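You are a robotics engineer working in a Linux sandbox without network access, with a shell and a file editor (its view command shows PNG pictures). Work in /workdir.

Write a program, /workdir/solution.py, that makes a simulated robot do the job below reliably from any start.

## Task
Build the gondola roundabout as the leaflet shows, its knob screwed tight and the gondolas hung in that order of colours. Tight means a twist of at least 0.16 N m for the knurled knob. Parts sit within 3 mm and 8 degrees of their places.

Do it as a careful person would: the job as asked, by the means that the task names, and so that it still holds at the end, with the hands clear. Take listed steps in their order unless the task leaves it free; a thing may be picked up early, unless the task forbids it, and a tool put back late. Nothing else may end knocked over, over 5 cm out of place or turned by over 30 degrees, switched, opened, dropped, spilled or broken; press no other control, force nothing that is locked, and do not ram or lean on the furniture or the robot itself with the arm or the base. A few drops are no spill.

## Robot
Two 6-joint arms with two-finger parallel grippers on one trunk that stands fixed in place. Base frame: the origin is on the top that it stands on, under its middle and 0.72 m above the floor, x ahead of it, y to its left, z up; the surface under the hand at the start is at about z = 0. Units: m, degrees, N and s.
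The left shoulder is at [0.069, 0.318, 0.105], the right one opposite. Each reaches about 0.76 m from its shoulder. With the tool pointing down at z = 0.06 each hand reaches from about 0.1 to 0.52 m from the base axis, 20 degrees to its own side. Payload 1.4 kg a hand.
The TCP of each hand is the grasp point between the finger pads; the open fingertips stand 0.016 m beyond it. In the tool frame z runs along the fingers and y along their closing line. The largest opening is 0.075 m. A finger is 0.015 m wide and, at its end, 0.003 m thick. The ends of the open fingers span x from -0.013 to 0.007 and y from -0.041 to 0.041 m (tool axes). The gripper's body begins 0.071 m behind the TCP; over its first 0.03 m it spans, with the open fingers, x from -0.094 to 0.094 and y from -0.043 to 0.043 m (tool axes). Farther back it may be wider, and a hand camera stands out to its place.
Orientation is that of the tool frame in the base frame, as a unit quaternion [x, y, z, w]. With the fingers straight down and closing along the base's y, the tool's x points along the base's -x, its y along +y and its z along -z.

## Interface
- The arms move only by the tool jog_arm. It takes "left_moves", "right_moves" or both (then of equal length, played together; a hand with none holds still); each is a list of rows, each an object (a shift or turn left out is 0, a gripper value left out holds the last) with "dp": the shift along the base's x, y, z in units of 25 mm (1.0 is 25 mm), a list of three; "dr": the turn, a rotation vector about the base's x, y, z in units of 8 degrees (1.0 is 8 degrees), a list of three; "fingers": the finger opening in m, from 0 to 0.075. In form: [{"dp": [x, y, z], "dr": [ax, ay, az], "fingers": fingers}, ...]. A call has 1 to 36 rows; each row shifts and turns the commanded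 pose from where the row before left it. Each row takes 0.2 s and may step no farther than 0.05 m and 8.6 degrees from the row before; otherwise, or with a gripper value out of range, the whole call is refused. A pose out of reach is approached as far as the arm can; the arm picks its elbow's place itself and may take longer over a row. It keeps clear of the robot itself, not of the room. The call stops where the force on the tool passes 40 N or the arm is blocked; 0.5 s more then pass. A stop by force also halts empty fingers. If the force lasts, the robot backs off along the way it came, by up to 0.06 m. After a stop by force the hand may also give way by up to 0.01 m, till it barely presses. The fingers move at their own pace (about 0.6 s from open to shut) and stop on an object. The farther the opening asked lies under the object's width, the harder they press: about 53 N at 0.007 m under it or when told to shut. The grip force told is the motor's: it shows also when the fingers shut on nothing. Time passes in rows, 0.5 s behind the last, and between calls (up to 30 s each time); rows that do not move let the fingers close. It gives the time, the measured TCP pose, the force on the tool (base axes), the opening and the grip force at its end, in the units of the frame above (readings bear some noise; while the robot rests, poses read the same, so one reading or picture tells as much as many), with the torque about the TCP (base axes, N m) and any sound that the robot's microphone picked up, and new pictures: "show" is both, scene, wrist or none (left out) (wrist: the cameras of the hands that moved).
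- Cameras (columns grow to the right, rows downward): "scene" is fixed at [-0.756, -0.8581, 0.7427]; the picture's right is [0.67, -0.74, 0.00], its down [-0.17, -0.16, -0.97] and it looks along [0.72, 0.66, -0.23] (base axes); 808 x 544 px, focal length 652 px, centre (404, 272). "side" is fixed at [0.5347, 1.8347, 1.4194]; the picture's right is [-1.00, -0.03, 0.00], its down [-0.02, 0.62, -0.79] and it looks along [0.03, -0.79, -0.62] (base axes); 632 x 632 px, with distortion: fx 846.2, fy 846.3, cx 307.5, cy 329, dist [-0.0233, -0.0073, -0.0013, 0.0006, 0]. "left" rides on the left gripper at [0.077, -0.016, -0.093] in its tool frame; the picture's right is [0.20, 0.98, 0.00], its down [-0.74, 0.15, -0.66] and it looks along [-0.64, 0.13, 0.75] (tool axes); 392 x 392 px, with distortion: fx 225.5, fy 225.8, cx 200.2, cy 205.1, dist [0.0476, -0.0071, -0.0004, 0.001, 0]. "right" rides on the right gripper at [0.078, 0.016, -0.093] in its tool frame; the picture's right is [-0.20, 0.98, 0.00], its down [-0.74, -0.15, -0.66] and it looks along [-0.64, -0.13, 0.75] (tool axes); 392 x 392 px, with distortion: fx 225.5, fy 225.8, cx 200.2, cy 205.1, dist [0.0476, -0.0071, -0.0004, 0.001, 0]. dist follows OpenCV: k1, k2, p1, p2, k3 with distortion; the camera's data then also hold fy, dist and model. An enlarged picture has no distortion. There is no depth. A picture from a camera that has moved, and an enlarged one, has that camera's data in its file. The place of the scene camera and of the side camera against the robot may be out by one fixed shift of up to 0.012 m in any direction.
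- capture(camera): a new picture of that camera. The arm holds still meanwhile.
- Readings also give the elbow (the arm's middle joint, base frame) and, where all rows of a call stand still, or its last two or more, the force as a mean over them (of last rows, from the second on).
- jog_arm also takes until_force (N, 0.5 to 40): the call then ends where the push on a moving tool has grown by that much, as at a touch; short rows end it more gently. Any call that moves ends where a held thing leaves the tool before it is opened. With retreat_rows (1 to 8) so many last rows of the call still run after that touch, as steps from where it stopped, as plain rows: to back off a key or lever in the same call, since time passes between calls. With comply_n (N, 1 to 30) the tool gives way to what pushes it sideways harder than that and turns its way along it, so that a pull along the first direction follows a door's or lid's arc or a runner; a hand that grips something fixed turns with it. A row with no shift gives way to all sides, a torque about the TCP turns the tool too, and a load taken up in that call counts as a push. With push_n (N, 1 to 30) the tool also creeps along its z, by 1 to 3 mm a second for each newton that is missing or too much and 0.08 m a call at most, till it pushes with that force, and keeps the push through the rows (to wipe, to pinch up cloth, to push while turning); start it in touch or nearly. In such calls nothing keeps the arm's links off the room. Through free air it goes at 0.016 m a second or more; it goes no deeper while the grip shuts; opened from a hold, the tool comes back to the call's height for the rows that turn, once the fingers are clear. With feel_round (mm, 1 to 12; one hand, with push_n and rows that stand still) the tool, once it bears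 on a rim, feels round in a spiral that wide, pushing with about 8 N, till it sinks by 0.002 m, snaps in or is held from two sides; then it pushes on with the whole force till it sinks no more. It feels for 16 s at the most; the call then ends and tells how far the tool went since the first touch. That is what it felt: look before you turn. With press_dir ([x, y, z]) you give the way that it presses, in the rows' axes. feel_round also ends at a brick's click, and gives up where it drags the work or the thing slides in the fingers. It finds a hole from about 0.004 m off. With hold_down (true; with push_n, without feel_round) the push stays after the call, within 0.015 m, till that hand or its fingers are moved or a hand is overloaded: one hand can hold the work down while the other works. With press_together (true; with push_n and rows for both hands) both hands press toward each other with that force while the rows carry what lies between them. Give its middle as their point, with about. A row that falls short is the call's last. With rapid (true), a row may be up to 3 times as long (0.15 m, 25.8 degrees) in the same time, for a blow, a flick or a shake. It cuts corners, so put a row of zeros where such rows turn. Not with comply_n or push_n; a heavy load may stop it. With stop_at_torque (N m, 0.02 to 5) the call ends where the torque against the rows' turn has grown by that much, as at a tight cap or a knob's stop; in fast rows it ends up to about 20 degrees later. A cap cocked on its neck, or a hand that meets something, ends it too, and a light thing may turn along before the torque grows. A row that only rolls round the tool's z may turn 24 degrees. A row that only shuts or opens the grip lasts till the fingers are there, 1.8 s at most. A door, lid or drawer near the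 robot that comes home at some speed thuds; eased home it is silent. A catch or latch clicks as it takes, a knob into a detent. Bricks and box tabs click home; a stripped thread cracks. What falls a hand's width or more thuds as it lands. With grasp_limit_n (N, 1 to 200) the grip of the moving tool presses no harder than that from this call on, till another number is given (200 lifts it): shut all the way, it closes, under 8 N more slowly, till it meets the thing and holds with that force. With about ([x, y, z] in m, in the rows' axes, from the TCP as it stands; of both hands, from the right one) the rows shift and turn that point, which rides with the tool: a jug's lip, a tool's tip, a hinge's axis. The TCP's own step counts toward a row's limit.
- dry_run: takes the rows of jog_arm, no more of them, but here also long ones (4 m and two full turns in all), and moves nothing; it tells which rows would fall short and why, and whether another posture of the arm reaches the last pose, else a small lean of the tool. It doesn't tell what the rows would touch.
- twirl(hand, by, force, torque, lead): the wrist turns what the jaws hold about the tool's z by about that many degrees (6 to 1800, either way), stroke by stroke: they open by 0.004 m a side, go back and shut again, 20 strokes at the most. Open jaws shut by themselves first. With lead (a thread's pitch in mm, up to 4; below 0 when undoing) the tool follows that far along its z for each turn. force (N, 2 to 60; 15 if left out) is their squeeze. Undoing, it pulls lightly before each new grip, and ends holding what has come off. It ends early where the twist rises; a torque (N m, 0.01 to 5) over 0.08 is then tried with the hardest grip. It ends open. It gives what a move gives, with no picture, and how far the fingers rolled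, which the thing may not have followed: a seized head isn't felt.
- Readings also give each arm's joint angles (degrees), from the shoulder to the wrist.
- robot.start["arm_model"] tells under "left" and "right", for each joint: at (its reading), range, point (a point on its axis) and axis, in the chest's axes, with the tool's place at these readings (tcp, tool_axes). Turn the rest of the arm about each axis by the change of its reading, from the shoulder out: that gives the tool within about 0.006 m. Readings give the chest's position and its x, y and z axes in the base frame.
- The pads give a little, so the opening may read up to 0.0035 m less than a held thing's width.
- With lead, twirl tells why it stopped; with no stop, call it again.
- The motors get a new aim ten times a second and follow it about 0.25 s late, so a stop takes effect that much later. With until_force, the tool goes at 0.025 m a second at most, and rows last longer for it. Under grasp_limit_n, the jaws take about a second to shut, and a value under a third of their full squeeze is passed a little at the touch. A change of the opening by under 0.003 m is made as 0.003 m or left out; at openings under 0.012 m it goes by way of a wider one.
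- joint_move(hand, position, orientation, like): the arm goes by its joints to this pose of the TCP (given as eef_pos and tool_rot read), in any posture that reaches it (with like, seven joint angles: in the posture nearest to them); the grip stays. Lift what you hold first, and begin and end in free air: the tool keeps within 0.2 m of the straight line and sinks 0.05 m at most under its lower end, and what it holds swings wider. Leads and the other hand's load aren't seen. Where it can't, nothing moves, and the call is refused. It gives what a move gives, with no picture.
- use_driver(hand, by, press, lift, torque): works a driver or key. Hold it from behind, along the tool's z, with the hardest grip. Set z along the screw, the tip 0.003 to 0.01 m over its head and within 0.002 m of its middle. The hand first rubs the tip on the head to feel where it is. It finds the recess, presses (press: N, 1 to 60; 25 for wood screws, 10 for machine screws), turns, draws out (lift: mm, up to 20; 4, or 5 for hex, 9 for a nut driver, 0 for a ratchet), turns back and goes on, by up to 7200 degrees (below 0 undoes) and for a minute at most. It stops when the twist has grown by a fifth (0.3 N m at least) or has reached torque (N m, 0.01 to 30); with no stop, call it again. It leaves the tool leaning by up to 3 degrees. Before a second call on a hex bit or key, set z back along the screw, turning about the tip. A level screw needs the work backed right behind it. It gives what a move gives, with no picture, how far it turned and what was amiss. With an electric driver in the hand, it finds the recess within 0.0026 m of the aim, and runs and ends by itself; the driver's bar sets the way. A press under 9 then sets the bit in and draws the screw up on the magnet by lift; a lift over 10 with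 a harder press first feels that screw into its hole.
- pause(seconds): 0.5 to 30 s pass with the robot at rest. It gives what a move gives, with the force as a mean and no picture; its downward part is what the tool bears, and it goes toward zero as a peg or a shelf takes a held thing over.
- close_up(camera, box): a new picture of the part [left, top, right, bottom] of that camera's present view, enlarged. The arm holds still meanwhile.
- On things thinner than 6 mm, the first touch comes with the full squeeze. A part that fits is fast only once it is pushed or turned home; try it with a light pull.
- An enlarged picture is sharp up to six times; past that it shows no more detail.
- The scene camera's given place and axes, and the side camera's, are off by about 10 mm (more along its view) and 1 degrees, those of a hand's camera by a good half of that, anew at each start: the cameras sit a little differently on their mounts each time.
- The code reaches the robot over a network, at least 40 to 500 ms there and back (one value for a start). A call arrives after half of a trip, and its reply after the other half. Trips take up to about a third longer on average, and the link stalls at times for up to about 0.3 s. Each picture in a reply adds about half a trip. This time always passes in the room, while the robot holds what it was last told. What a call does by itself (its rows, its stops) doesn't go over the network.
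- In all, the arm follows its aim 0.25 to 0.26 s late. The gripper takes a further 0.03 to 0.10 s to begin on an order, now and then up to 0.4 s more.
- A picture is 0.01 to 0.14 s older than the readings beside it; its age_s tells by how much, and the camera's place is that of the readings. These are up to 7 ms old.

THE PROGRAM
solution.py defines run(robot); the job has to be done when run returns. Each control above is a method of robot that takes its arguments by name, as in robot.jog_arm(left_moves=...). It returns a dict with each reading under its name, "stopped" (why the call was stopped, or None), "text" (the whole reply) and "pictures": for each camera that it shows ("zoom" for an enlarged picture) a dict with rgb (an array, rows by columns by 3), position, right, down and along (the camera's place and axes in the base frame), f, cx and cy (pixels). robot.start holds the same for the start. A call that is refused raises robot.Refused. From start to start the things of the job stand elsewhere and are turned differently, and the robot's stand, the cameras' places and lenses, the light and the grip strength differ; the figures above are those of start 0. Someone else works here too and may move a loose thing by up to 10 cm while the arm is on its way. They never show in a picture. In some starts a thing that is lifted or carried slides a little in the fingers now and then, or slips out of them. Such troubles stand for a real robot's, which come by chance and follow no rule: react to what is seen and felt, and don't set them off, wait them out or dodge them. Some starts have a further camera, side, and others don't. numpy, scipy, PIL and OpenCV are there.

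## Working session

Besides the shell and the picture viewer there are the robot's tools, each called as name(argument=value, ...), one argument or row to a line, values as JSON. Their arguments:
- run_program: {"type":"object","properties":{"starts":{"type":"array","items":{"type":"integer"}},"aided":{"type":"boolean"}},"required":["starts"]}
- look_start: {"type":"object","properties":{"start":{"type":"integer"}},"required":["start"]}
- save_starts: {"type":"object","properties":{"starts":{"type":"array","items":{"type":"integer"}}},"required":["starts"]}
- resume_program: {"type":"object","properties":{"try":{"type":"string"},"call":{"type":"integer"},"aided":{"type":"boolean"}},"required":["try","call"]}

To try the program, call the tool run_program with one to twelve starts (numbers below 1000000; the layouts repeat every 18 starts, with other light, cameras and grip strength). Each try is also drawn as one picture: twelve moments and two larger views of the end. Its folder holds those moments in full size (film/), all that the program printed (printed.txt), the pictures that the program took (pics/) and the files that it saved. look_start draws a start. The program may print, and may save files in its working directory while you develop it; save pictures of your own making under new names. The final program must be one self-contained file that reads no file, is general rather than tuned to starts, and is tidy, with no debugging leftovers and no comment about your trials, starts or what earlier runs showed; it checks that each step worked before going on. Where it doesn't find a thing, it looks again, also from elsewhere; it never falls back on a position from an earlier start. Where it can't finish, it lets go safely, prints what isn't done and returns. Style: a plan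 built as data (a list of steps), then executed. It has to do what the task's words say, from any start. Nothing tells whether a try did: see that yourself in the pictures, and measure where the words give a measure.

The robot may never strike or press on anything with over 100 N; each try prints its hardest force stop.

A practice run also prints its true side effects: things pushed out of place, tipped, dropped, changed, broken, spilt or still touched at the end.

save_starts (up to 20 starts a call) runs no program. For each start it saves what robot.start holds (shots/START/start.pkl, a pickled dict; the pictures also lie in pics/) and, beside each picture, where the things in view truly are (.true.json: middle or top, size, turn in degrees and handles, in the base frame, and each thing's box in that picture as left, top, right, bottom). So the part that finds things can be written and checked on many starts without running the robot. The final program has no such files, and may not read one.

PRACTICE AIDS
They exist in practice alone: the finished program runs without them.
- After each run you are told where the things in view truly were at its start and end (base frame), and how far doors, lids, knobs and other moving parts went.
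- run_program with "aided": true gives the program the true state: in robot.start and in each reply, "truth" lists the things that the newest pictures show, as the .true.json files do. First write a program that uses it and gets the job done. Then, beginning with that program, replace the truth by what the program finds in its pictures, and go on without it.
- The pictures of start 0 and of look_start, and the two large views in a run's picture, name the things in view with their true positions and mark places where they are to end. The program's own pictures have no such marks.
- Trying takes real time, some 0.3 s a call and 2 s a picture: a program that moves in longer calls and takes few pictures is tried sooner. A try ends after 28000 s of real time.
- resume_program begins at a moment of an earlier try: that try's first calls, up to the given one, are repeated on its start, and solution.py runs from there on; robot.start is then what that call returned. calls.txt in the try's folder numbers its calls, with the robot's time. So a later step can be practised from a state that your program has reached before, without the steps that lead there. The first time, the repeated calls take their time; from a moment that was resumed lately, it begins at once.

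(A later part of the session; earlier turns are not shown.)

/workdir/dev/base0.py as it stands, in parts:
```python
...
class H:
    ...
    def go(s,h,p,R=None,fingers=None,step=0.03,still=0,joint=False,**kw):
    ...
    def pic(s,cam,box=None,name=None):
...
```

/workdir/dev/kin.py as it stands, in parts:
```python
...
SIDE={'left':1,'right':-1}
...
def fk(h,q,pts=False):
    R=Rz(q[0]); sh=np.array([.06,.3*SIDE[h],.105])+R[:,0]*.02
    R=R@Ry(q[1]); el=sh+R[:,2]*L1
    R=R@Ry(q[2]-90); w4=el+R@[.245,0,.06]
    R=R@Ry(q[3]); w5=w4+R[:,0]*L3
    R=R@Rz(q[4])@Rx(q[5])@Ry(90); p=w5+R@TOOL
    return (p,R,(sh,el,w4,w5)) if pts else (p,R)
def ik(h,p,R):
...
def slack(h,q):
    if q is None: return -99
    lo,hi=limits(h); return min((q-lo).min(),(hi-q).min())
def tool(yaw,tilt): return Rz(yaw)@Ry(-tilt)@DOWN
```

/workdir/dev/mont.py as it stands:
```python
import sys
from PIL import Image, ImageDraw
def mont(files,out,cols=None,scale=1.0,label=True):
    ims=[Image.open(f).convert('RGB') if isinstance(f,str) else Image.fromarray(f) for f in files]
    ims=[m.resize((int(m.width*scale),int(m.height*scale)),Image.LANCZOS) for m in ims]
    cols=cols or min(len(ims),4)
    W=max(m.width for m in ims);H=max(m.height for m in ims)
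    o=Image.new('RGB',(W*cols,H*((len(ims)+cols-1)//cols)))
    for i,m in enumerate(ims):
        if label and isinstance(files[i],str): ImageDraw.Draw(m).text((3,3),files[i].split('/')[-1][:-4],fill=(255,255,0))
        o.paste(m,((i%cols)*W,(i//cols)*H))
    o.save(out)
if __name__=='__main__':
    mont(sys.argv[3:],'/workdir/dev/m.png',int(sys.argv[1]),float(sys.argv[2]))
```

run_program(
  starts=[0],
)

```text
start 0: the program ran to its end; ended at 64 s after 64 calls; force stops 0; side effects: none; picture: runs/004_start0/film.png
truly, at the start (base frame, m): roundabout base middle [0.31, 0.345, 0.098], turned -90.0 degrees; toy fir middle [0.444, 0.721, 0.044], turned 26.0 degrees; toy fir middle [0.377, 0.502, 0.044], turned -14.0 degrees; red slalom flag middle [0.415, 0.564, 0.041], turned -90.0 degrees; blue slalom flag middle [0.415, 0.496, 0.041], turned -90.0 degrees; station house middle [0.256, 0.725, 0.024], turned 24.0 degrees; station roof middle [0.23, 0.59, 0.02], turned -90.0 degrees; long mast sleeve middle [0.245, 0.532, 0.027], turned -157.0 degrees; short mast sleeve middle [0.216, -0.194, 0.021], turned 81.0 degrees; bearing ring middle [0.236, -0.018, 0.014], turned 102.0 degrees; lift wheel middle [0.353, -0.212, 0.021], turned 88.0 degrees; red gondola middle [0.454, 0.623, 0.046], turned 91.0 degrees; yellow gondola middle [0.288, 0.048, 0.046], turned -111.0 degrees; blue gondola middle [0.342, 0.653, 0.046], turned -29.0 degrees; green gondola middle [0.283, 0.206, 0.046], turned 71.0 degrees; orange gondola middle [0.311, 0.584, 0.046], turned 113.0 degrees
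truly, at the end (base frame, m): roundabout base middle [0.31, 0.345, 0.098], turned -90.0 degrees; toy fir middle [0.444, 0.721, 0.044], turned 26.0 degrees; toy fir middle [0.377, 0.502, 0.044], turned -14.0 degrees; red slalom flag middle [0.415, 0.564, 0.041], turned -90.0 degrees; blue slalom flag middle [0.415, 0.496, 0.041], turned -90.0 degrees; station house middle [0.256, 0.725, 0.024], turned 24.0 degrees; station roof middle [0.23, 0.59, 0.02], turned -90.0 degrees; long mast sleeve middle [0.245, 0.532, 0.027], turned -157.0 degrees; short mast sleeve middle [0.216, -0.194, 0.021], turned 81.0 degrees; bearing ring middle [0.236, -0.018, 0.014], turned 102.0 degrees; lift wheel middle [0.353, -0.212, 0.021], turned 88.0 degrees; red gondola middle [0.454, 0.623, 0.046], turned 91.0 degrees; yellow gondola middle [0.288, 0.048, 0.046], turned -111.0 degrees; blue gondola middle [0.342, 0.653, 0.046], turned -29.0 degrees; green gondola middle [0.283, 0.206, 0.046], turned 71.0 degrees; orange gondola middle [0.311, 0.584, 0.046], turned 113.0 degrees
 [ 0.4  0.8 -0.1 -0.2 -0.4  0.5] F [0.6, -0.1, 1.2] 
left t 41.5 cmd [0.42  0.251 0.33 ] err [ 4.3  0.3 -3.7] [ 0.1  0.4 -0.5] dq [ 0.3  0.7 -0.  -0.3 -0.5  0.5] F [1.2, -0.3, 0.6] 
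left t 42.5 cmd [0.42 0.25 0.33] err [ 4.3  0.5 -3.9] [ 0.1  0.4 -0.5] dq [ 0.3  0.7  0.  -0.4 -0.6  0.6] F [1.3, 1.4, 1.5] 
left t 43.4 cmd [0.42  0.25  0.331] err [ 4.3  0.4 -4.9] [-0.   0.4 -0.5] dq [ 0.3  0.5  0.7 -0.6 -0.6  0.6] F [0.7, 0.0, -1.0] 
left t 44.4 cmd [0.42  0.25  0.332] err [ 3.9  0.7 -5.2] [-0.   0.4 -0.5] dq [ 0.3  0.2  1.1 -0.9 -0.6  0.6] F [0.1, 0.4, -1.6] 
left t 45.6 cmd [0.42  0.25  0.333] err [ 2.7  0.4 -2.3] [-0.1 -0.  -0.5] dq [ 0.3 -0.   0.8 -0.8 -0.6  0.6] F [-1.4, 0.6, -2.0] 
left t 46.5 cmd [0.42  0.25  0.334] err [ 1.5  0.3 -1.5] [-0.3 -0.1 -0.3] dq [ 0.3 -0.3  1.  -0.8 -0.6  0.4] F [-1.0, -0.4, -1.2] 
left t 47.6 cmd [0.42  0.25  0.335] err [ 0.6  0.6 -0.5] [-0.2 -0.3 -0.4] dq [ 0.3 -0.6  1.2 -0.9 -0.6  0.4] F [-1.5, 0.9, -2.5] 
left t 48.5 cmd [0.42  0.25  0.336] err [-0.3  0.7  1.2] [-0.3 -0.6 -0.3] dq [ 0.3 -0.9  1.2 -1.  -0.6  0.4] F [-1.6, 0.1, -2.1] 
left t 49.5 cmd [0.42  0.25  0.337] err [-0.2  0.8  1.8] [-0.3 -0.6 -0.3] dq [ 0.3 -1.   1.2 -1.1 -0.6  0.4] F [-0.9, 0.3, -1.9] 
left t 50.4 cmd [0.42  0.25  0.338] err [-0.1  0.7  1.8] [-0.3 -0.6 -0.3] dq [ 0.3 -0.8  1.  -0.9 -0.6  0.4] F [-1.7, 0.2, -2.5] 
left t 51.4 cmd [0.42  0.25  0.337] err [-0.5  0.8  2.7] [-0.2 -0.6 -0.4] dq [ 0.3 -0.5  0.2 -0.4 -0.6  0.4] F [-0.3, -0.1, -1.0] 
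left t 52.3 cmd [0.42  0.25  0.336] err [-0.5  0.8  3.7] [-0.3 -0.6 -0.3] dq [ 0.3 -0.2 -0.5  0.  -0.6  0.4] F [0.0, 0.6, 0.2] 
left t 53.4 cmd [0.42  0.25  0.335] err [-0.6  0.9  2.3] [-0.2 -0.2 -0.4] dq [ 0.3  0.1 -0.7  0.5 -0.6  0.4] F [0.5, -0.2, 1.3] 
left t 54.3 cmd [0.42  0.25  0.334] err [-1.1  1.  -1.8] [-0.1  0.8 -0.3] dq [ 0.3  0.4 -0.4  0.9 -0.6  0.4] F [1.3, 0.7, 0.5] 
left t 55.3 cmd [0.42  0.25  0.333] err [-1.   0.9 -2.7] [-0.1  1.1 -0.4] dq [ 0.3  0.7 -0.6  1.1 -0.6  0.4] F [1.0, 0.0, 1.5] 
left t 56.2 cmd [0.42  0.25  0.332] err [ 0.9  0.5 -3.9] [-0.1  1.2 -0.4] dq [ 0.3  0.9 -0.7  0.9 -0.6  0.4] F [1.1, 0.7, 1.2] 
left t 57.2 cmd [0.42  0.25  0.331] err [ 1.4  0.5 -5.3] [-0.   1.5 -0.4] dq [ 0.3  1.1 -0.7  1.  -0.6  0.4] F [2.1, 0.5, 2.4] 
left t 58.1 cmd [0.42 0.25 0.33] err [ 1.   0.8 -6.4] [-0.   1.5 -0.4] dq [ 0.3  1.1 -0.4  0.8 -0.6  0.4] F [1.8, 0.0, 1.3] 
right t 60.9 cmd [ 0.35 -0.2   0.25] err [-3.1  0.   0.2] [ 0.7  1.1 -0.5] dq [-0.3  0.2 -0.5  1.1  0.7  0.7] F [0.1, 0.7, 0.9]
```

```bash
cd /workdir; head -36 runs/004_start0/printed.txt | cut -c6-; python3 - <<'E'
import sys; sys.path.insert(0,'dev')
from mont import mont
from PIL import Image
import numpy as np
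r='runs/004_start0/'
mont([np.array(Image.open(r+f'p{i:03d}.png').rotate(180)) for i in (7,5,3,6,4,2,1)],'dev/m.png',3,1.3)
mont([r+f'p{i:03d}.png' for i in (9,10,11,12)],'dev/m2.png',2,1)
E
```

```text
t 3.5 cmd [0.2  0.6  0.28] err [-1.6 -0.7 -9.6] [-1.4  2.1 -1.2] dq [-0.4  0.9  0.7  0.9  0.8  1.4] F [0.5, -0.2, -0.6] 
t 8.1 cmd [0.42 0.25 0.33] err [-0.4 -0.1  2. ] [-0.3 -0.7 -0.9] dq [ 0.3 -0.8  0.9 -0.9 -1.   0.8] F [-1.1, 0.4, -1.9] 
t 9.0 cmd [0.42 0.25 0.33] err [-0.3  0.5  1.8] [-0.2 -0.7 -0.8] dq [ 0.3 -0.8  0.9 -0.9 -0.7  0.7] F [-0.3, 0.8, -1.6] 
t 13.3 cmd [0.421 0.25  0.33 ] err [-0.7  0.3  1.6] [-0.2 -0.7 -0.8] dq [ 0.3 -0.9  1.1 -0.9 -0.6  0.7] F [-1.5, 0.6, -2.4] 
t 14.3 cmd [0.422 0.25  0.33 ] err [-1.4  0.2  1.1] [-0.2 -0.5 -0.7] dq [ 0.3 -1.1  1.4 -1.  -0.6  0.6] F [-1.5, 0.1, -2.6] 
t 15.2 cmd [0.423 0.25  0.33 ] err [-1.8  0.6  0.4] [-0.2 -0.4 -0.7] dq [ 0.2 -1.2  1.7 -1.  -0.6  0.6] F [-1.6, -0.7, -2.8] 
t 16.2 cmd [0.424 0.25  0.33 ] err [-0.6 -0.2  1.4] [-0.2 -0.6 -0.7] dq [ 0.2 -1.   1.2 -1.  -0.6  0.6] F [-2.0, 0.6, -2.1] 
t 17.1 cmd [0.425 0.25  0.33 ] err [-1.3 -0.2  1.3] [-0.2 -0.6 -0.7] dq [ 0.2 -1.2  1.5 -1.1 -0.5  0.6] F [-2.3, 0.7, -1.7] 
t 18.0 cmd [0.426 0.25  0.33 ] err [-1.3 -0.3  1.4] [-0.2 -0.6 -0.7] dq [ 0.2 -1.1  1.5 -1.2 -0.5  0.6] F [-0.4, 0.4, -1.9] 
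t 19.0 cmd [0.427 0.25  0.33 ] err [-0.8 -0.4  1.5] [-0.2 -0.6 -0.7] dq [ 0.1 -1.   1.4 -1.1 -0.5  0.5] F [-1.9, 0.3, -2.6] 
t 19.9 cmd [0.428 0.25  0.33 ] err [-0.5 -0.7  2.1] [-0.2 -0.8 -0.7] dq [ 0.1 -0.9  0.9 -0.9 -0.5  0.5] F [-1.6, 1.2, -2.3] 
t 20.9 cmd [0.427 0.25  0.33 ] err [ 0.3 -0.7  2. ] [-0.2 -0.6 -0.7] dq [ 0.1 -0.6  0.6 -0.8 -0.5  0.5] F [-1.3, -0.3, -0.8] 
t 21.8 cmd [0.426 0.25  0.33 ] err [ 1.3 -0.5  2. ] [-0.2 -0.6 -0.7] dq [ 0.2 -0.3  0.2 -0.8 -0.5  0.6] F [-0.3, 0.7, -0.3] 
t 22.8 cmd [0.425 0.25  0.33 ] err [ 2.3 -0.7  2. ] [-0.2 -0.6 -0.7] dq [ 0.2 -0.1 -0.1 -0.7 -0.5  0.6] F [-0.3, 0.8, 0.3] 
t 23.8 cmd [0.424 0.25  0.33 ] err [ 3.2 -0.7  2.1] [-0.2 -0.8 -0.7] dq [ 0.2  0.2 -0.5 -0.6 -0.6  0.6] F [0.8, 0.8, 0.6] 
t 24.7 cmd [0.423 0.25  0.33 ] err [ 4.2 -0.6  1. ] [-0.2 -0.5 -0.7] dq [ 0.2  0.5 -0.5 -0.5 -0.6  0.6] F [1.5, -0.4, 1.8] 
t 25.6 cmd [0.422 0.25  0.33 ] err [ 4.7 -0.7 -0.5] [-0.1 -0.3 -0.7] dq [ 0.3  0.7 -0.6 -0.5 -0.6  0.6] F [1.1, -0.5, 2.5] 
t 26.8 cmd [0.421 0.25  0.33 ] err [ 5.2 -0.6 -3.9] [-0.   0.4 -0.6] dq [ 0.3  0.9 -0.1 -0.4 -0.6  0.7] F [1.4, -0.1, 1.7] 
t 27.7 cmd [0.42 0.25 0.33] err [ 6.2 -0.5 -3.9] [-0.   0.4 -0.6] dq [ 0.3  1.2 -0.5 -0.4 -0.6  0.6] F [0.9, 0.3, 1.4] 
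t 28.6 cmd [0.42  0.251 0.33 ] err [ 5.5 -1.3 -3.1] [-0.1  0.3 -0.5] dq [ 0.1  1.  -0.5 -0.3 -0.5  0.4] F [1.8, -0.1, 2.0] 
t 29.6 cmd [0.42  0.252 0.33 ] err [ 5.3 -2.2 -3.2] [-0.1  0.3 -0.5] dq [-0.1  1.  -0.5 -0.3 -0.4  0.3] F [1.8, -0.4, 1.7] 
t 30.5 cmd [0.42  0.253 0.33 ] err [ 4.2 -1.8 -3.3] [ 0.   0.4 -0.4] dq [-0.   0.8 -0.2 -0.2 -0.3  0.1] F [1.4, -1.3, 0.9] 
t 31.4 cmd [0.42  0.254 0.33 ] err [ 4.2 -2.3 -3.6] [-0.   0.4 -0.3] dq [-0.1  0.8 -0.2 -0.3 -0.1 -0. ] F [1.7, -0.4, 2.5] 
t 32.3 cmd [0.42  0.255 0.33 ] err [ 4.3 -3.1 -4. ] [-0.   0.4 -0.3] dq [-0.3  1.  -0.2 -0.2 -0.  -0.2] F [0.7, 0.5, 1.7] 
t 33.3 cmd [0.42  0.256 0.33 ] err [ 4.4 -3.4 -3.7] [-0.1  0.6 -0.2] dq [-0.4  1.  -0.3 -0.2  0.1 -0.2] F [0.7, -0.4, 0.5] 
t 34.2 cmd [0.42  0.257 0.33 ] err [ 4.6 -3.2 -3.9] [-0.1  0.4 -0.2] dq [-0.4  1.  -0.3 -0.1  0.1 -0.4] F [1.4, -0.4, 1.8] 
t 35.1 cmd [0.42  0.258 0.33 ] err [ 4.8 -2.8 -3.7] [0.1 0.4 0.1] dq [-0.4  1.1 -0.4 -0.1  0.3 -0.4] F [0.9, -0.4, 1.6] 
t 36.0 cmd [0.42  0.257 0.33 ] err [ 4.7 -1.8 -3.7] [0.1 0.4 0.1] dq [-0.2  1.  -0.3 -0.1  0.1 -0.3] F [1.2, -0.4, 1.0] 
t 36.9 cmd [0.42  0.256 0.33 ] err [ 4.7 -1.1 -3.7] [ 0.   0.4 -0. ] dq [-0.1  1.  -0.3 -0.2  0.  -0.1] F [1.6, -0.5, 1.3] 
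t 37.9 cmd [0.42  0.255 0.33 ] err [ 4.8 -0.7 -3.7] [ 0.1  0.4 -0.1] dq [-0.   1.  -0.2 -0.2 -0.   0. ] F [1.2, 0.0, -0.5] 
t 38.8 cmd [0.42  0.254 0.33 ] err [ 4.8 -0.2 -3.7] [ 0.1  0.4 -0.1] dq [ 0.2  0.9 -0.2 -0.2 -0.1  0.2] F [0.8, -0.2, 0.9] 
t 39.7 cmd [0.42  0.253 0.33 ] err [ 4.5  0.4 -3.8] [ 0.1  0.4 -0.2] dq [ 0.3  0.9 -0.1 -0.2 -0.3  0.3] F [0.7, 0.3, 0.4] 
t 40.6 cmd [0.42  0.252 0.33 ] err [ 4.5  1.4 -3.8] [ 0.1  0.4 -0.2] dq [ 0.4  0.8 -0.1 -0.2 -0.4  0.5] F [0.6, -0.1, 1.2] 
t 41.5 cmd [0.42  0.251 0.33 ] err [ 4.3  0.3 -3.7] [ 0.1  0.4 -0.5] dq [ 0.3  0.7 -0.  -0.3 -0.5  0.5] F [1.2, -0.3, 0.6] 
t 42.5 cmd [0.42 0.25 0.33] err [ 4.3  0.5 -3.9] [ 0.1  0.4 -0.5] dq [ 0.3  0.7  0.  -0.4 -0.6  0.6] F [1.3, 1.4, 1.5] 
t 43.4 cmd [0.42  0.25  0.331] err [ 4.3  0.4 -4.9] [-0.   0.4 -0.5] dq [ 0.3  0.5  0.7 -0.6 -0.6  0.6] F [0.7, 0.0, -1.0] 
```

View /workdir/dev/m.png

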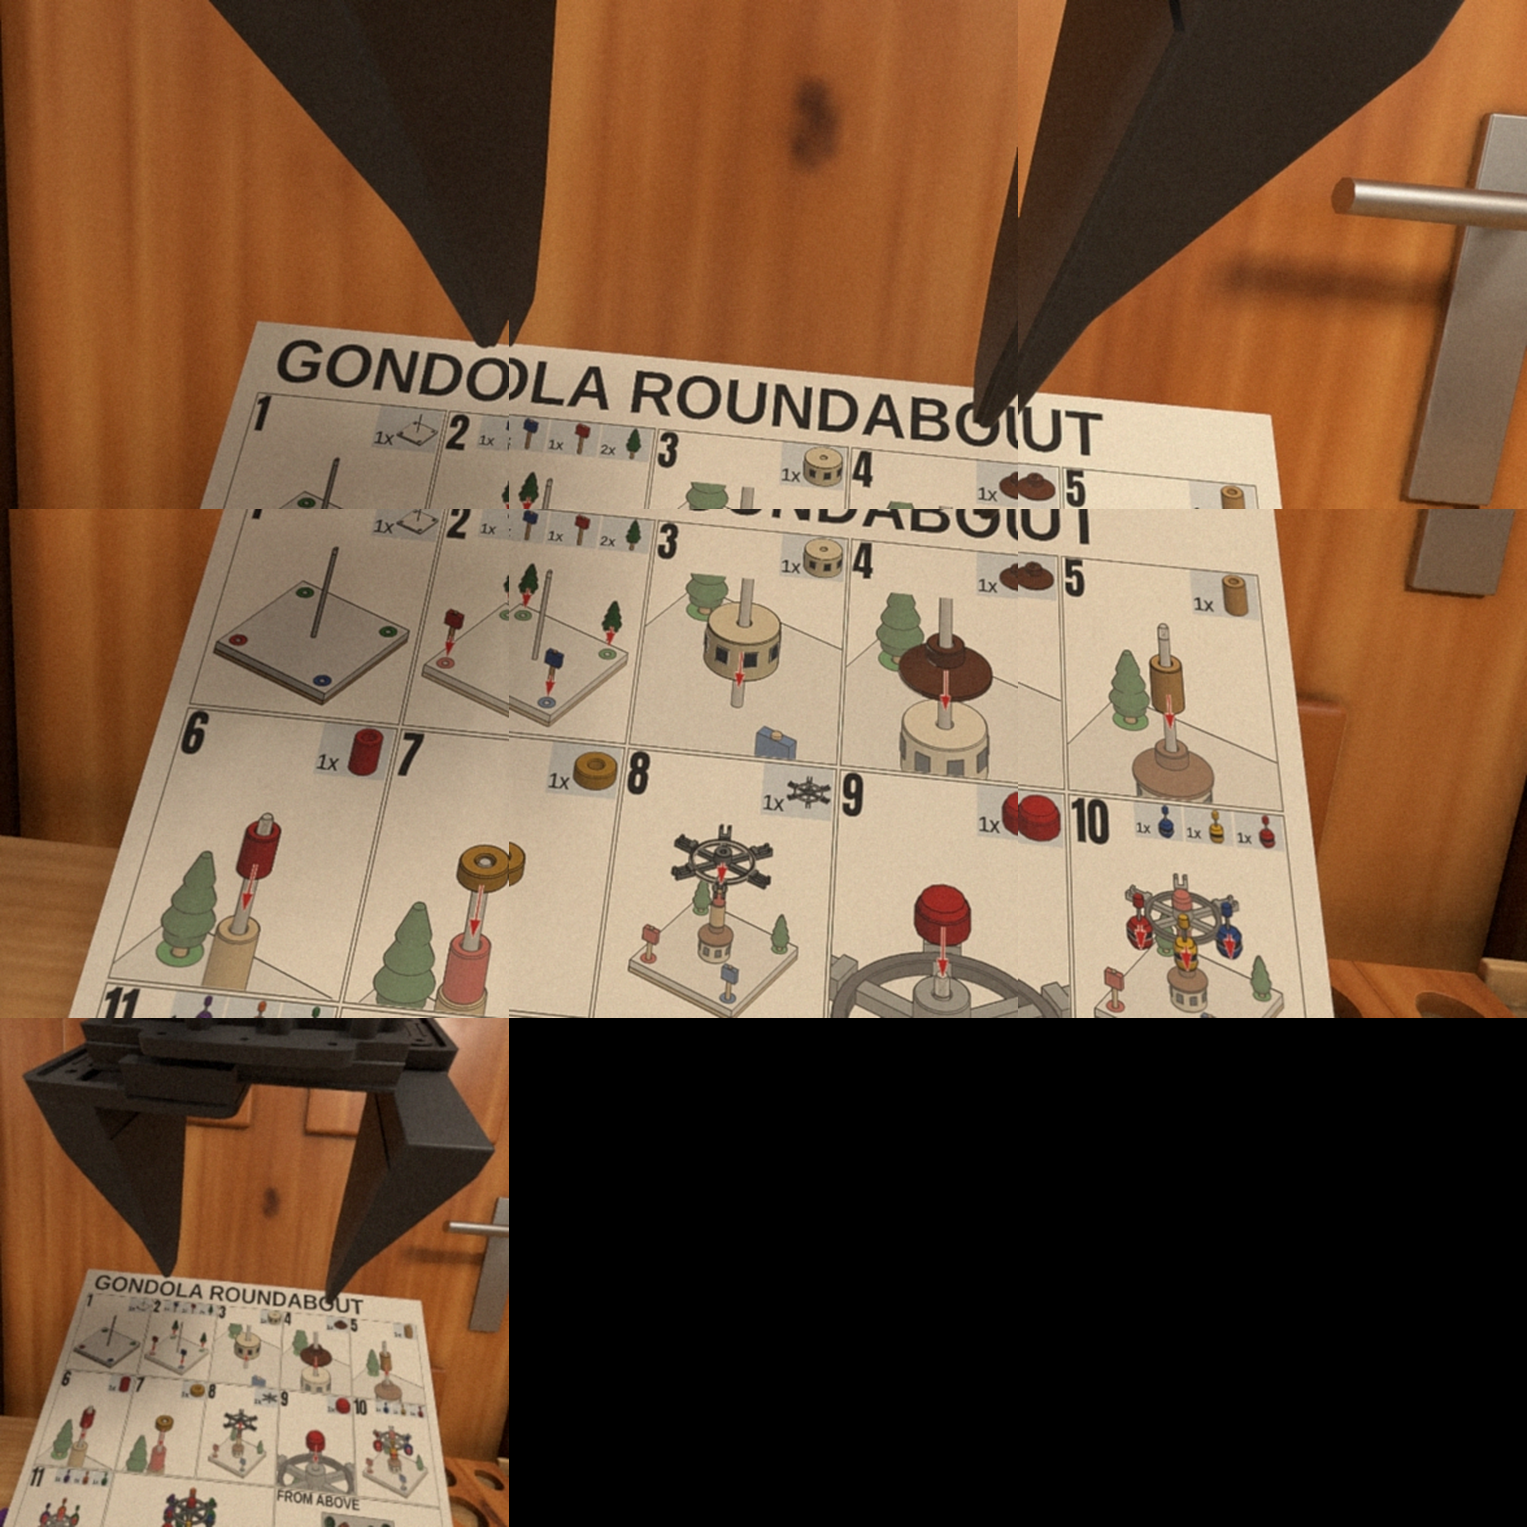

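View /workdir/dev/m2.png

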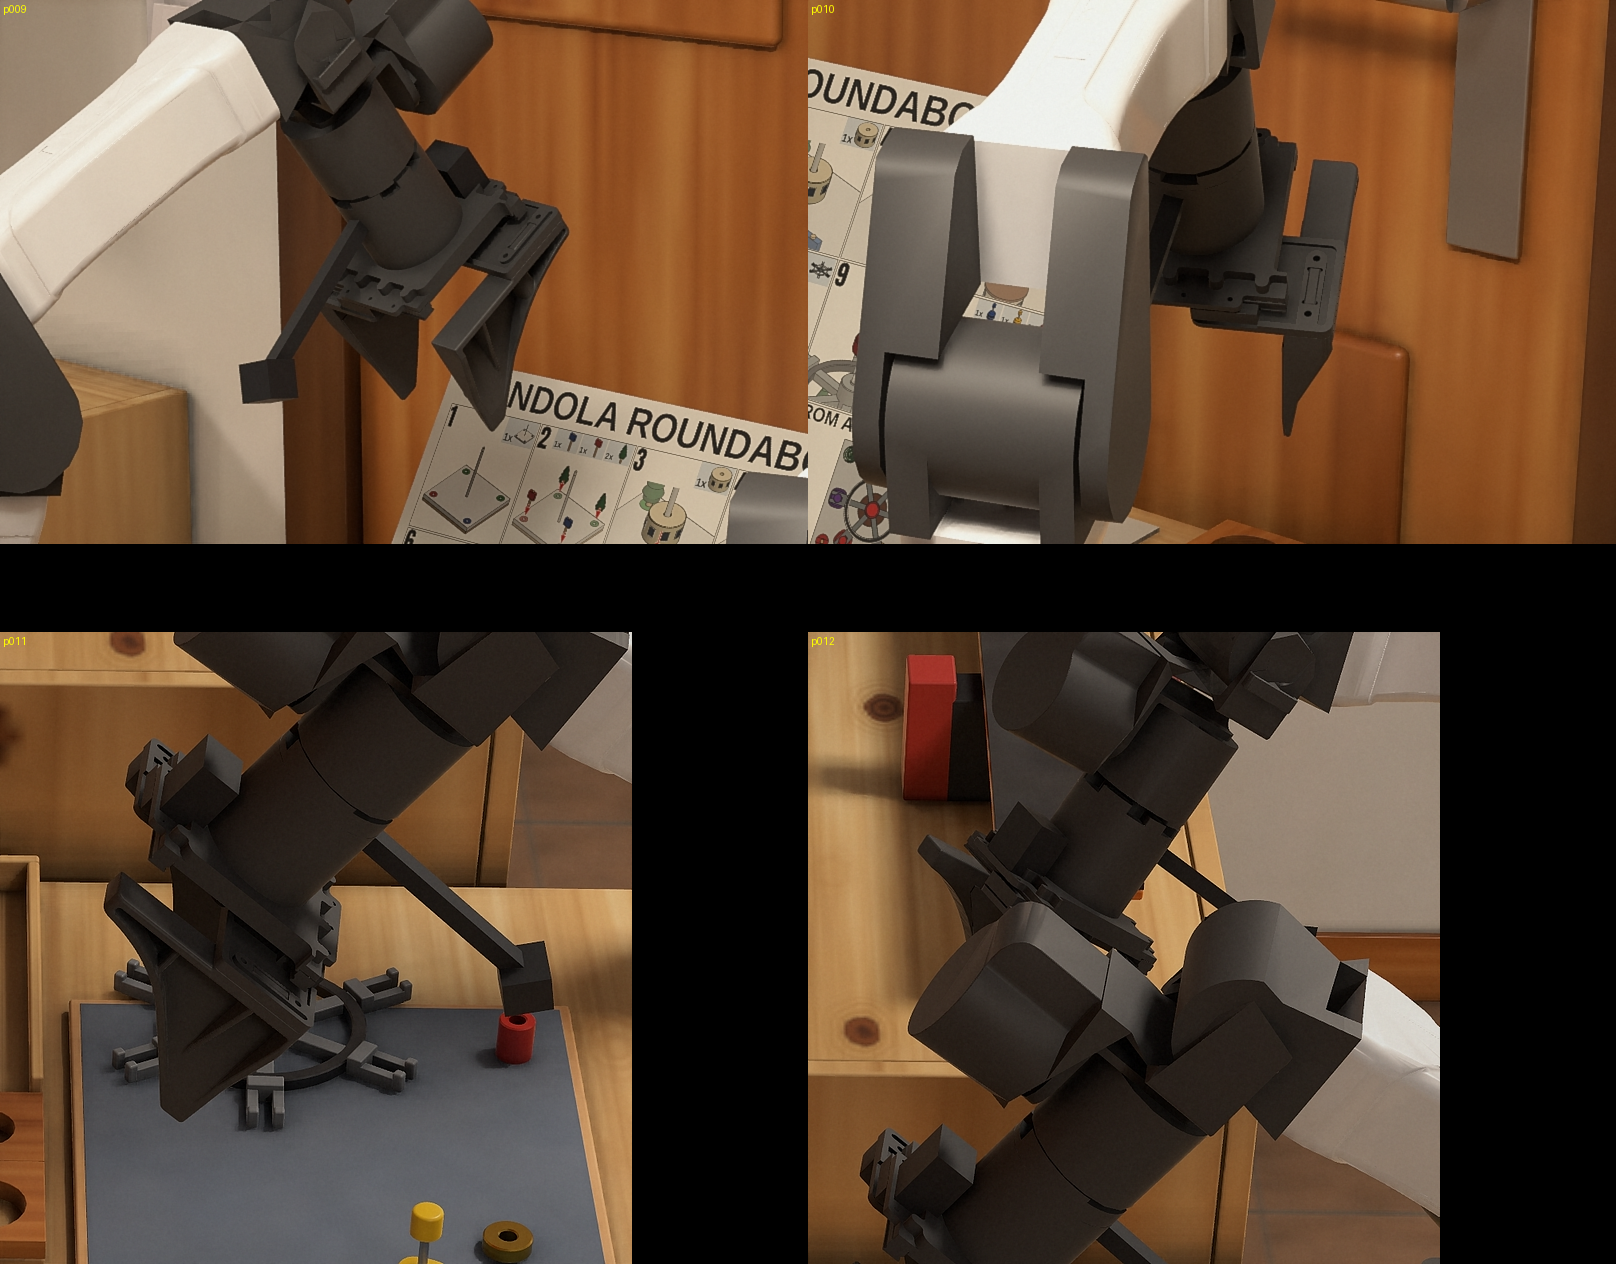

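```bash
cd /workdir; cat > dev/t2.py <<'E'
from kin import *
np.set_printoptions(precision=3,suppress=True,linewidth=200)
for h in SIDE:
  s=SIDE[h]
  for sg in (1,-1):
   for q in ([0,0,62,85,40*sg,112*sg],[0,0,62,85,40*sg,-112*sg],[0,0,62,85,25*sg,-114*sg],[0,0,62,85,25*sg,114*sg]):
    p,R=fk(h,q); print(h,q,p,p+R@[.077,-.016*s,-.093],R@[-.64,.13*s,.75])
E
cd dev; python3 t2.py
```

```text
left [0, 0, 62, 85, 40, 112] [0.377 0.438 0.399] [0.323 0.438 0.508] [ 0.438 -0.01  -0.893]
left [0, 0, 62, 85, 40, -112] [0.406 0.376 0.355] [0.427 0.266 0.403] [-0.18   0.899 -0.384]
left [0, 0, 62, 85, 25, -114] [0.415 0.334 0.344] [0.422 0.237 0.417] [-0.07   0.799 -0.588]
left [0, 0, 62, 85, 25, 114] [0.396 0.407 0.373] [0.347 0.437 0.48 ] [ 0.398 -0.261 -0.873]
left [0, 0, 62, 85, -40, -112] [0.377 0.162 0.399] [0.352 0.172 0.518] [ 0.201 -0.065 -0.972]
left [0, 0, 62, 85, -40, 112] [0.406 0.224 0.355] [0.406 0.344 0.381] [-0.012 -0.974 -0.201]
left [0, 0, 62, 85, -25, 114] [0.415 0.266 0.344] [0.401 0.375 0.397] [ 0.105 -0.895 -0.421]
left [0, 0, 62, 85, -25, -114] [0.396 0.193 0.373] [0.374 0.175 0.491] [ 0.175  0.165 -0.965]
right [0, 0, 62, 85, 40, 112] [ 0.377 -0.162  0.399] [ 0.352 -0.172  0.518] [ 0.201  0.065 -0.972]
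right [0, 0, 62, 85, 40, -112] [ 0.406 -0.224  0.355] [ 0.406 -0.344  0.381] [-0.012  0.974 -0.201]
right [0, 0, 62, 85, 25, -114] [ 0.415 -0.266  0.344] [ 0.401 -0.375  0.397] [ 0.105  0.895 -0.421]
right [0, 0, 62, 85, 25, 114] [ 0.396 -0.193  0.373] [ 0.374 -0.175  0.491] [ 0.175 -0.165 -0.965]
right [0, 0, 62, 85, -40, -112] [ 0.377 -0.438  0.399] [ 0.323 -0.438  0.508] [ 0.438  0.01  -0.893]
right [0, 0, 62, 85, -40, 112] [ 0.406 -0.376  0.355] [ 0.427 -0.266  0.403] [-0.18  -0.899 -0.384]
right [0, 0, 62, 85, -25, 114] [ 0.415 -0.334  0.344] [ 0.422 -0.237  0.417] [-0.07  -0.799 -0.588]
right [0, 0, 62, 85, -25, -114] [ 0.396 -0.407  0.373] [ 0.347 -0.437  0.48 ] [ 0.398  0.261 -0.873]
```

```bash
cd /workdir; cat dev/kin.py dev/base0.py > solution.py; cat >> solution.py <<'E'
import sys,io
def run(robot):
    sys.stdout=open('log.txt','w')
    h=H(robot)
    def gq(a,q): h.go(a,*fk(a,np.array(q,float)),joint=True,step=0.035)
    for a in SIDE:
        q=ik(a,*h.cmd[a]); gq(a,[q[0],0,62,80,0,q[5]])
    gq('left',[100,0,62,85,-40,-112]); h.pic('left',name='L0')
    gq('left',[70,0,62,85,-40,-112]); h.pic('left',name='L1')
    gq('left',[30,0,62,85,-40,-112]); h.pic('left',name='L2')
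    gq('left',[0,-10,80,70,0,0])
    b=[t for t in robot.start['truth'] if 'base' in t['name']][0]['centre']
    h.go('left',[b[0]+.1,b[1]-.1,0.27],tool(-10,28),joint=True); P=h.pic('left',name='leaf')
    h.pic('left',[90,0,260,170],name='leafz')
    gq('left',[0,0,62,85,40,112]); h.pic('left',name='L3')
    gq('left',[40,0,62,85,40,112]); h.pic('left',name='L4')
    gq('right',[-50,0,62,85,40,112]); h.pic('right',name='R0')
    gq('right',[-10,0,62,85,40,112]); h.pic('right',name='R1')
    gq('right',[30,0,62,85,-40,-112]); h.pic('right',name='R2')
    gq('right',[30,-20,85,85,50,100]); h.pic('right',name='R3')
    sys.stdout.flush()
E
```

```text
(no output)
```

run_program(
  starts=[7,12],
  aided=true,
)

```text
start 7: the program crashed; ended at 30 s after 9 calls; force stops 0; side effects: none; picture: runs/005_start7/film.png
truly, at the start (base frame, m): roundabout base middle [0.36, 0.145, 0.098], turned -90.0 degrees; toy fir middle [0.432, 0.479, 0.044], turned 96.0 degrees; toy fir middle [0.5, 0.427, 0.044], turned -166.0 degrees; red slalom flag middle [0.465, 0.364, 0.041], turned -90.0 degrees; blue slalom flag middle [0.465, 0.296, 0.041], turned -90.0 degrees; station house middle [0.293, 0.526, 0.024], turned -2.0 degrees; station roof middle [0.188, 0.469, 0.011], turned -112.0 degrees; long mast sleeve middle [0.312, 0.339, 0.027], turned -153.0 degrees; bearing ring middle [0.236, -0.213, 0.014], turned -114.0 degrees; lift wheel middle [0.391, -0.403, 0.021], turned -83.0 degrees; red gondola middle [0.423, 0.296, 0.046], turned 4.0 degrees; yellow gondola middle [0.332, -0.152, 0.046], turned -92.0 degrees; blue gondola middle [0.369, 0.613, 0.017], turned 4.0 degrees; green gondola middle [0.476, -0.217, 0.046], turned -113.0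 degrees; orange gondola middle [0.338, 0.452, 0.046], turned -108.0 degrees; purple gondola middle [0.375, 0.295, 0.046], turned -90.0 degrees
truly, at the end (base frame, m): roundabout base middle [0.36, 0.145, 0.098], turned -90.0 degrees; toy fir middle [0.432, 0.479, 0.044], turned 96.0 degrees; toy fir middle [0.5, 0.427, 0.044], turned -166.0 degrees; red slalom flag middle [0.465, 0.364, 0.041], turned -90.0 degrees; blue slalom flag middle [0.465, 0.296, 0.041], turned -90.0 degrees; station house middle [0.293, 0.526, 0.024], turned -2.0 degrees; station roof middle [0.188, 0.469, 0.011], turned -112.0 degrees; long mast sleeve middle [0.312, 0.339, 0.027], turned -153.0 degrees; bearing ring middle [0.236, -0.213, 0.014], turned -114.0 degrees; lift wheel middle [0.391, -0.403, 0.021], turned -83.0 degrees; red gondola middle [0.423, 0.296, 0.046], turned 4.0 degrees; yellow gondola middle [0.332, -0.152, 0.046], turned -92.0 degrees; blue gondola middle [0.369, 0.613, 0.017], turned 4.0 degrees; green gondola middle [0.476, -0.217, 0.046], turned -113.0 degrees; orange gondola middle [0.338, 0.452, 0.046], turned -108.0 degrees; purple gondola middle [0.375, 0.295, 0.046], turned -90.0 degrees
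Traceback (most recent call last):
  File "solution.py", line 101, in run
    h.go('left',[b[0]+.1,b[1]-.1,0.27],tool(-10,28),joint=True); P=h.pic('left',name='leaf')
    ~~~~^^^^^^^^^^^^^^^^^^^^^^^^^^^^^^^^^^^^^^^^^^^^^^^^^^^^^^^
  File "solution.py", line 62, in go
    q0,q1=ik(h,p0,R0),ik(h,p,R); path=[fk(h,q0+(q1-q0)*i/n) for i in range(n+1)]
                                                ~~^~~
TypeError: unsupported operand type(s) for -: 'NoneType' and 'float'

start 12: the program crashed; ended at 31 s after 10 calls; force stops 0; side effects: none; picture: runs/005_start12/film.png
truly, at the start (base frame, m): roundabout base middle [0.31, 0.145, 0.098], turned -90.0 degrees; toy fir middle [0.444, 0.513, 0.044], turned -42.0 degrees; toy fir middle [0.457, 0.295, 0.044], turned 53.0 degrees; red slalom flag middle [0.415, 0.364, 0.041], turned -90.0 degrees; blue slalom flag middle [0.415, 0.296, 0.041], turned -90.0 degrees; station house middle [0.202, 0.514, 0.024], turned 62.0 degrees; station roof middle [0.23, 0.39, 0.02], turned -90.0 degrees; long mast sleeve middle [0.23, 0.305, 0.027], turned -90.0 degrees; short mast sleeve middle [0.226, -0.288, 0.021], turned 174.0 degrees; lift wheel middle [0.277, -0.434, 0.021], turned -137.0 degrees; red gondola middle [0.315, 0.313, 0.046], turned 24.0 degrees; yellow gondola middle [0.305, -0.18, 0.046], turned -90.0 degrees; blue gondola middle [0.338, 0.491, 0.046], turned 42.0 degrees; green gondola middle [0.282, -0.131, 0.046], turned 89.0 degrees; orange gondola middle [0.308, 0.43, 0.046], turned 111.0 degrees; purple gondola middle [0.374, 0.288, 0.046], turned -151.0 degrees
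truly, at the end (base frame, m): roundabout base middle [0.31, 0.145, 0.098], turned -90.0 degrees; toy fir middle [0.444, 0.513, 0.044], turned -42.0 degrees; toy fir middle [0.457, 0.295, 0.044], turned 53.0 degrees; red slalom flag middle [0.415, 0.364, 0.041], turned -90.0 degrees; blue slalom flag middle [0.415, 0.296, 0.041], turned -90.0 degrees; station house middle [0.202, 0.514, 0.024], turned 62.0 degrees; station roof middle [0.23, 0.39, 0.02], turned -90.0 degrees; long mast sleeve middle [0.23, 0.305, 0.027], turned -90.0 degrees; short mast sleeve middle [0.226, -0.288, 0.021], turned 174.0 degrees; lift wheel middle [0.277, -0.434, 0.021], turned -137.0 degrees; red gondola middle [0.315, 0.313, 0.046], turned 24.0 degrees; yellow gondola middle [0.305, -0.18, 0.046], turned -90.0 degrees; blue gondola middle [0.338, 0.491, 0.046], turned 42.0 degrees; green gondola middle [0.282, -0.131, 0.046], turned 89.0 degrees; orange gondola middle [0.308, 0.43, 0.046], turned 111.0 degrees; purple gondola middle [0.374, 0.288, 0.046], turned -151.0 degrees
Traceback (most recent call last):
  File "solution.py", line 101, in run
    h.go('left',[b[0]+.1,b[1]-.1,0.27],tool(-10,28),joint=True); P=h.pic('left',name='leaf')
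    ~~~~^^^^^^^^^^^^^^^^^^^^^^^^^^^^^^^^^^^^^^^^^^^^^^^^^^^^^^^
  File "solution.py", line 62, in go
    q0,q1=ik(h,p0,R0),ik(h,p,R); path=[fk(h,q0+(q1-q0)*i/n) for i in range(n+1)]
                                                ~~^~~
TypeError: unsupported operand type(s) for -: 'NoneType' and 'float'
```

```bash
cd /workdir; ls runs; r=$(ls -d runs/*start7|tail -1); python3 dev/mont.py 4 1.1 $r/L?.png $r/R?.png $r/leaf*.png
```

```text
002_start0
003_start0
004_start0
005_start12
005_start7Traceback (most recent call last):
  File "/workdir/dev/mont.py", line 14, in <module>
    mont(sys.argv[3:],'/workdir/dev/m.png',int(sys.argv[1]),float(sys.argv[2]))
    ~~~~^^^^^^^^^^^^^^^^^^^^^^^^^^^^^^^^^^^^^^^^^^^^^^^^^^^^^^^^^^^^^^^^^^^^^^^
  File "/workdir/dev/mont.py", line 4, in mont
    ims=[Image.open(f).convert('RGB') if isinstance(f,str) else Image.fromarray(f) for f in files]
         ~~~~~~~~~~^^^
    fp = builtins.open(filename, "rb")
FileNotFoundError: [Errno 2] No such file or directory: 'runs/005_start7/R?.png'
```

View /workdir/dev/m.png

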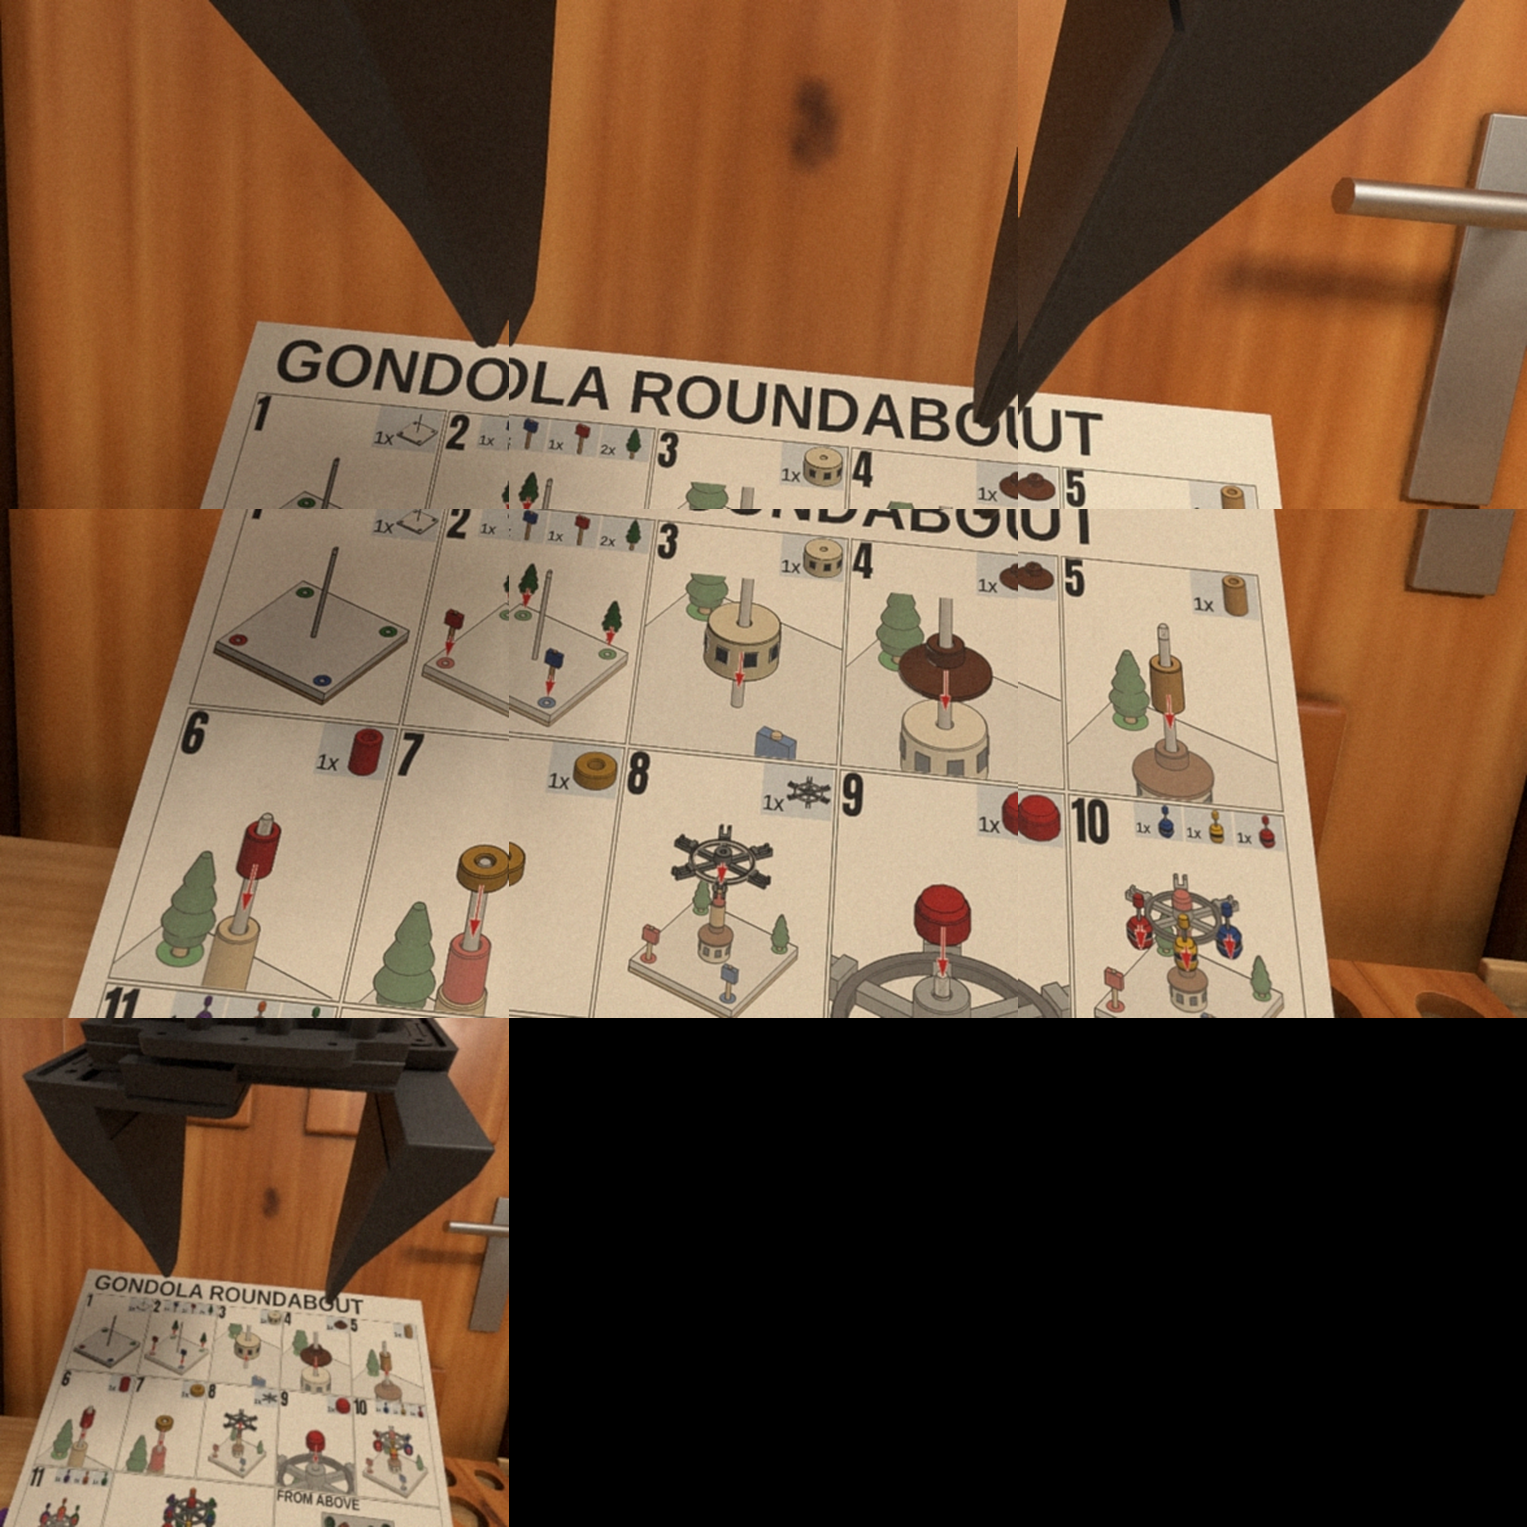

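```bash
cd /workdir; python3 - <<'E'
s=open('solution.py').read()
s=s.replace("h.go('left',[b[0]+.1,b[1]-.1,0.27],tool(-10,28),joint=True)","h.go('left',[min(b[0]+.1,.4),b[1]-.08,0.25],tool(-12,30),joint=True)")
open('solution.py','w').write(s)
E
cd dev; python3 -c "
from kin import *
for b in ((.36,.145),(.26,.145),(.26,.195),(.31,.345)): print(slack('left',ik('left',np.array([min(b[0]+.1,.4),b[1]-.08,0.25]),tool(-12,30))))"
```

```text
7.204920341583062
9.598496476587002
12.959831698480968
15.32107135983236
```

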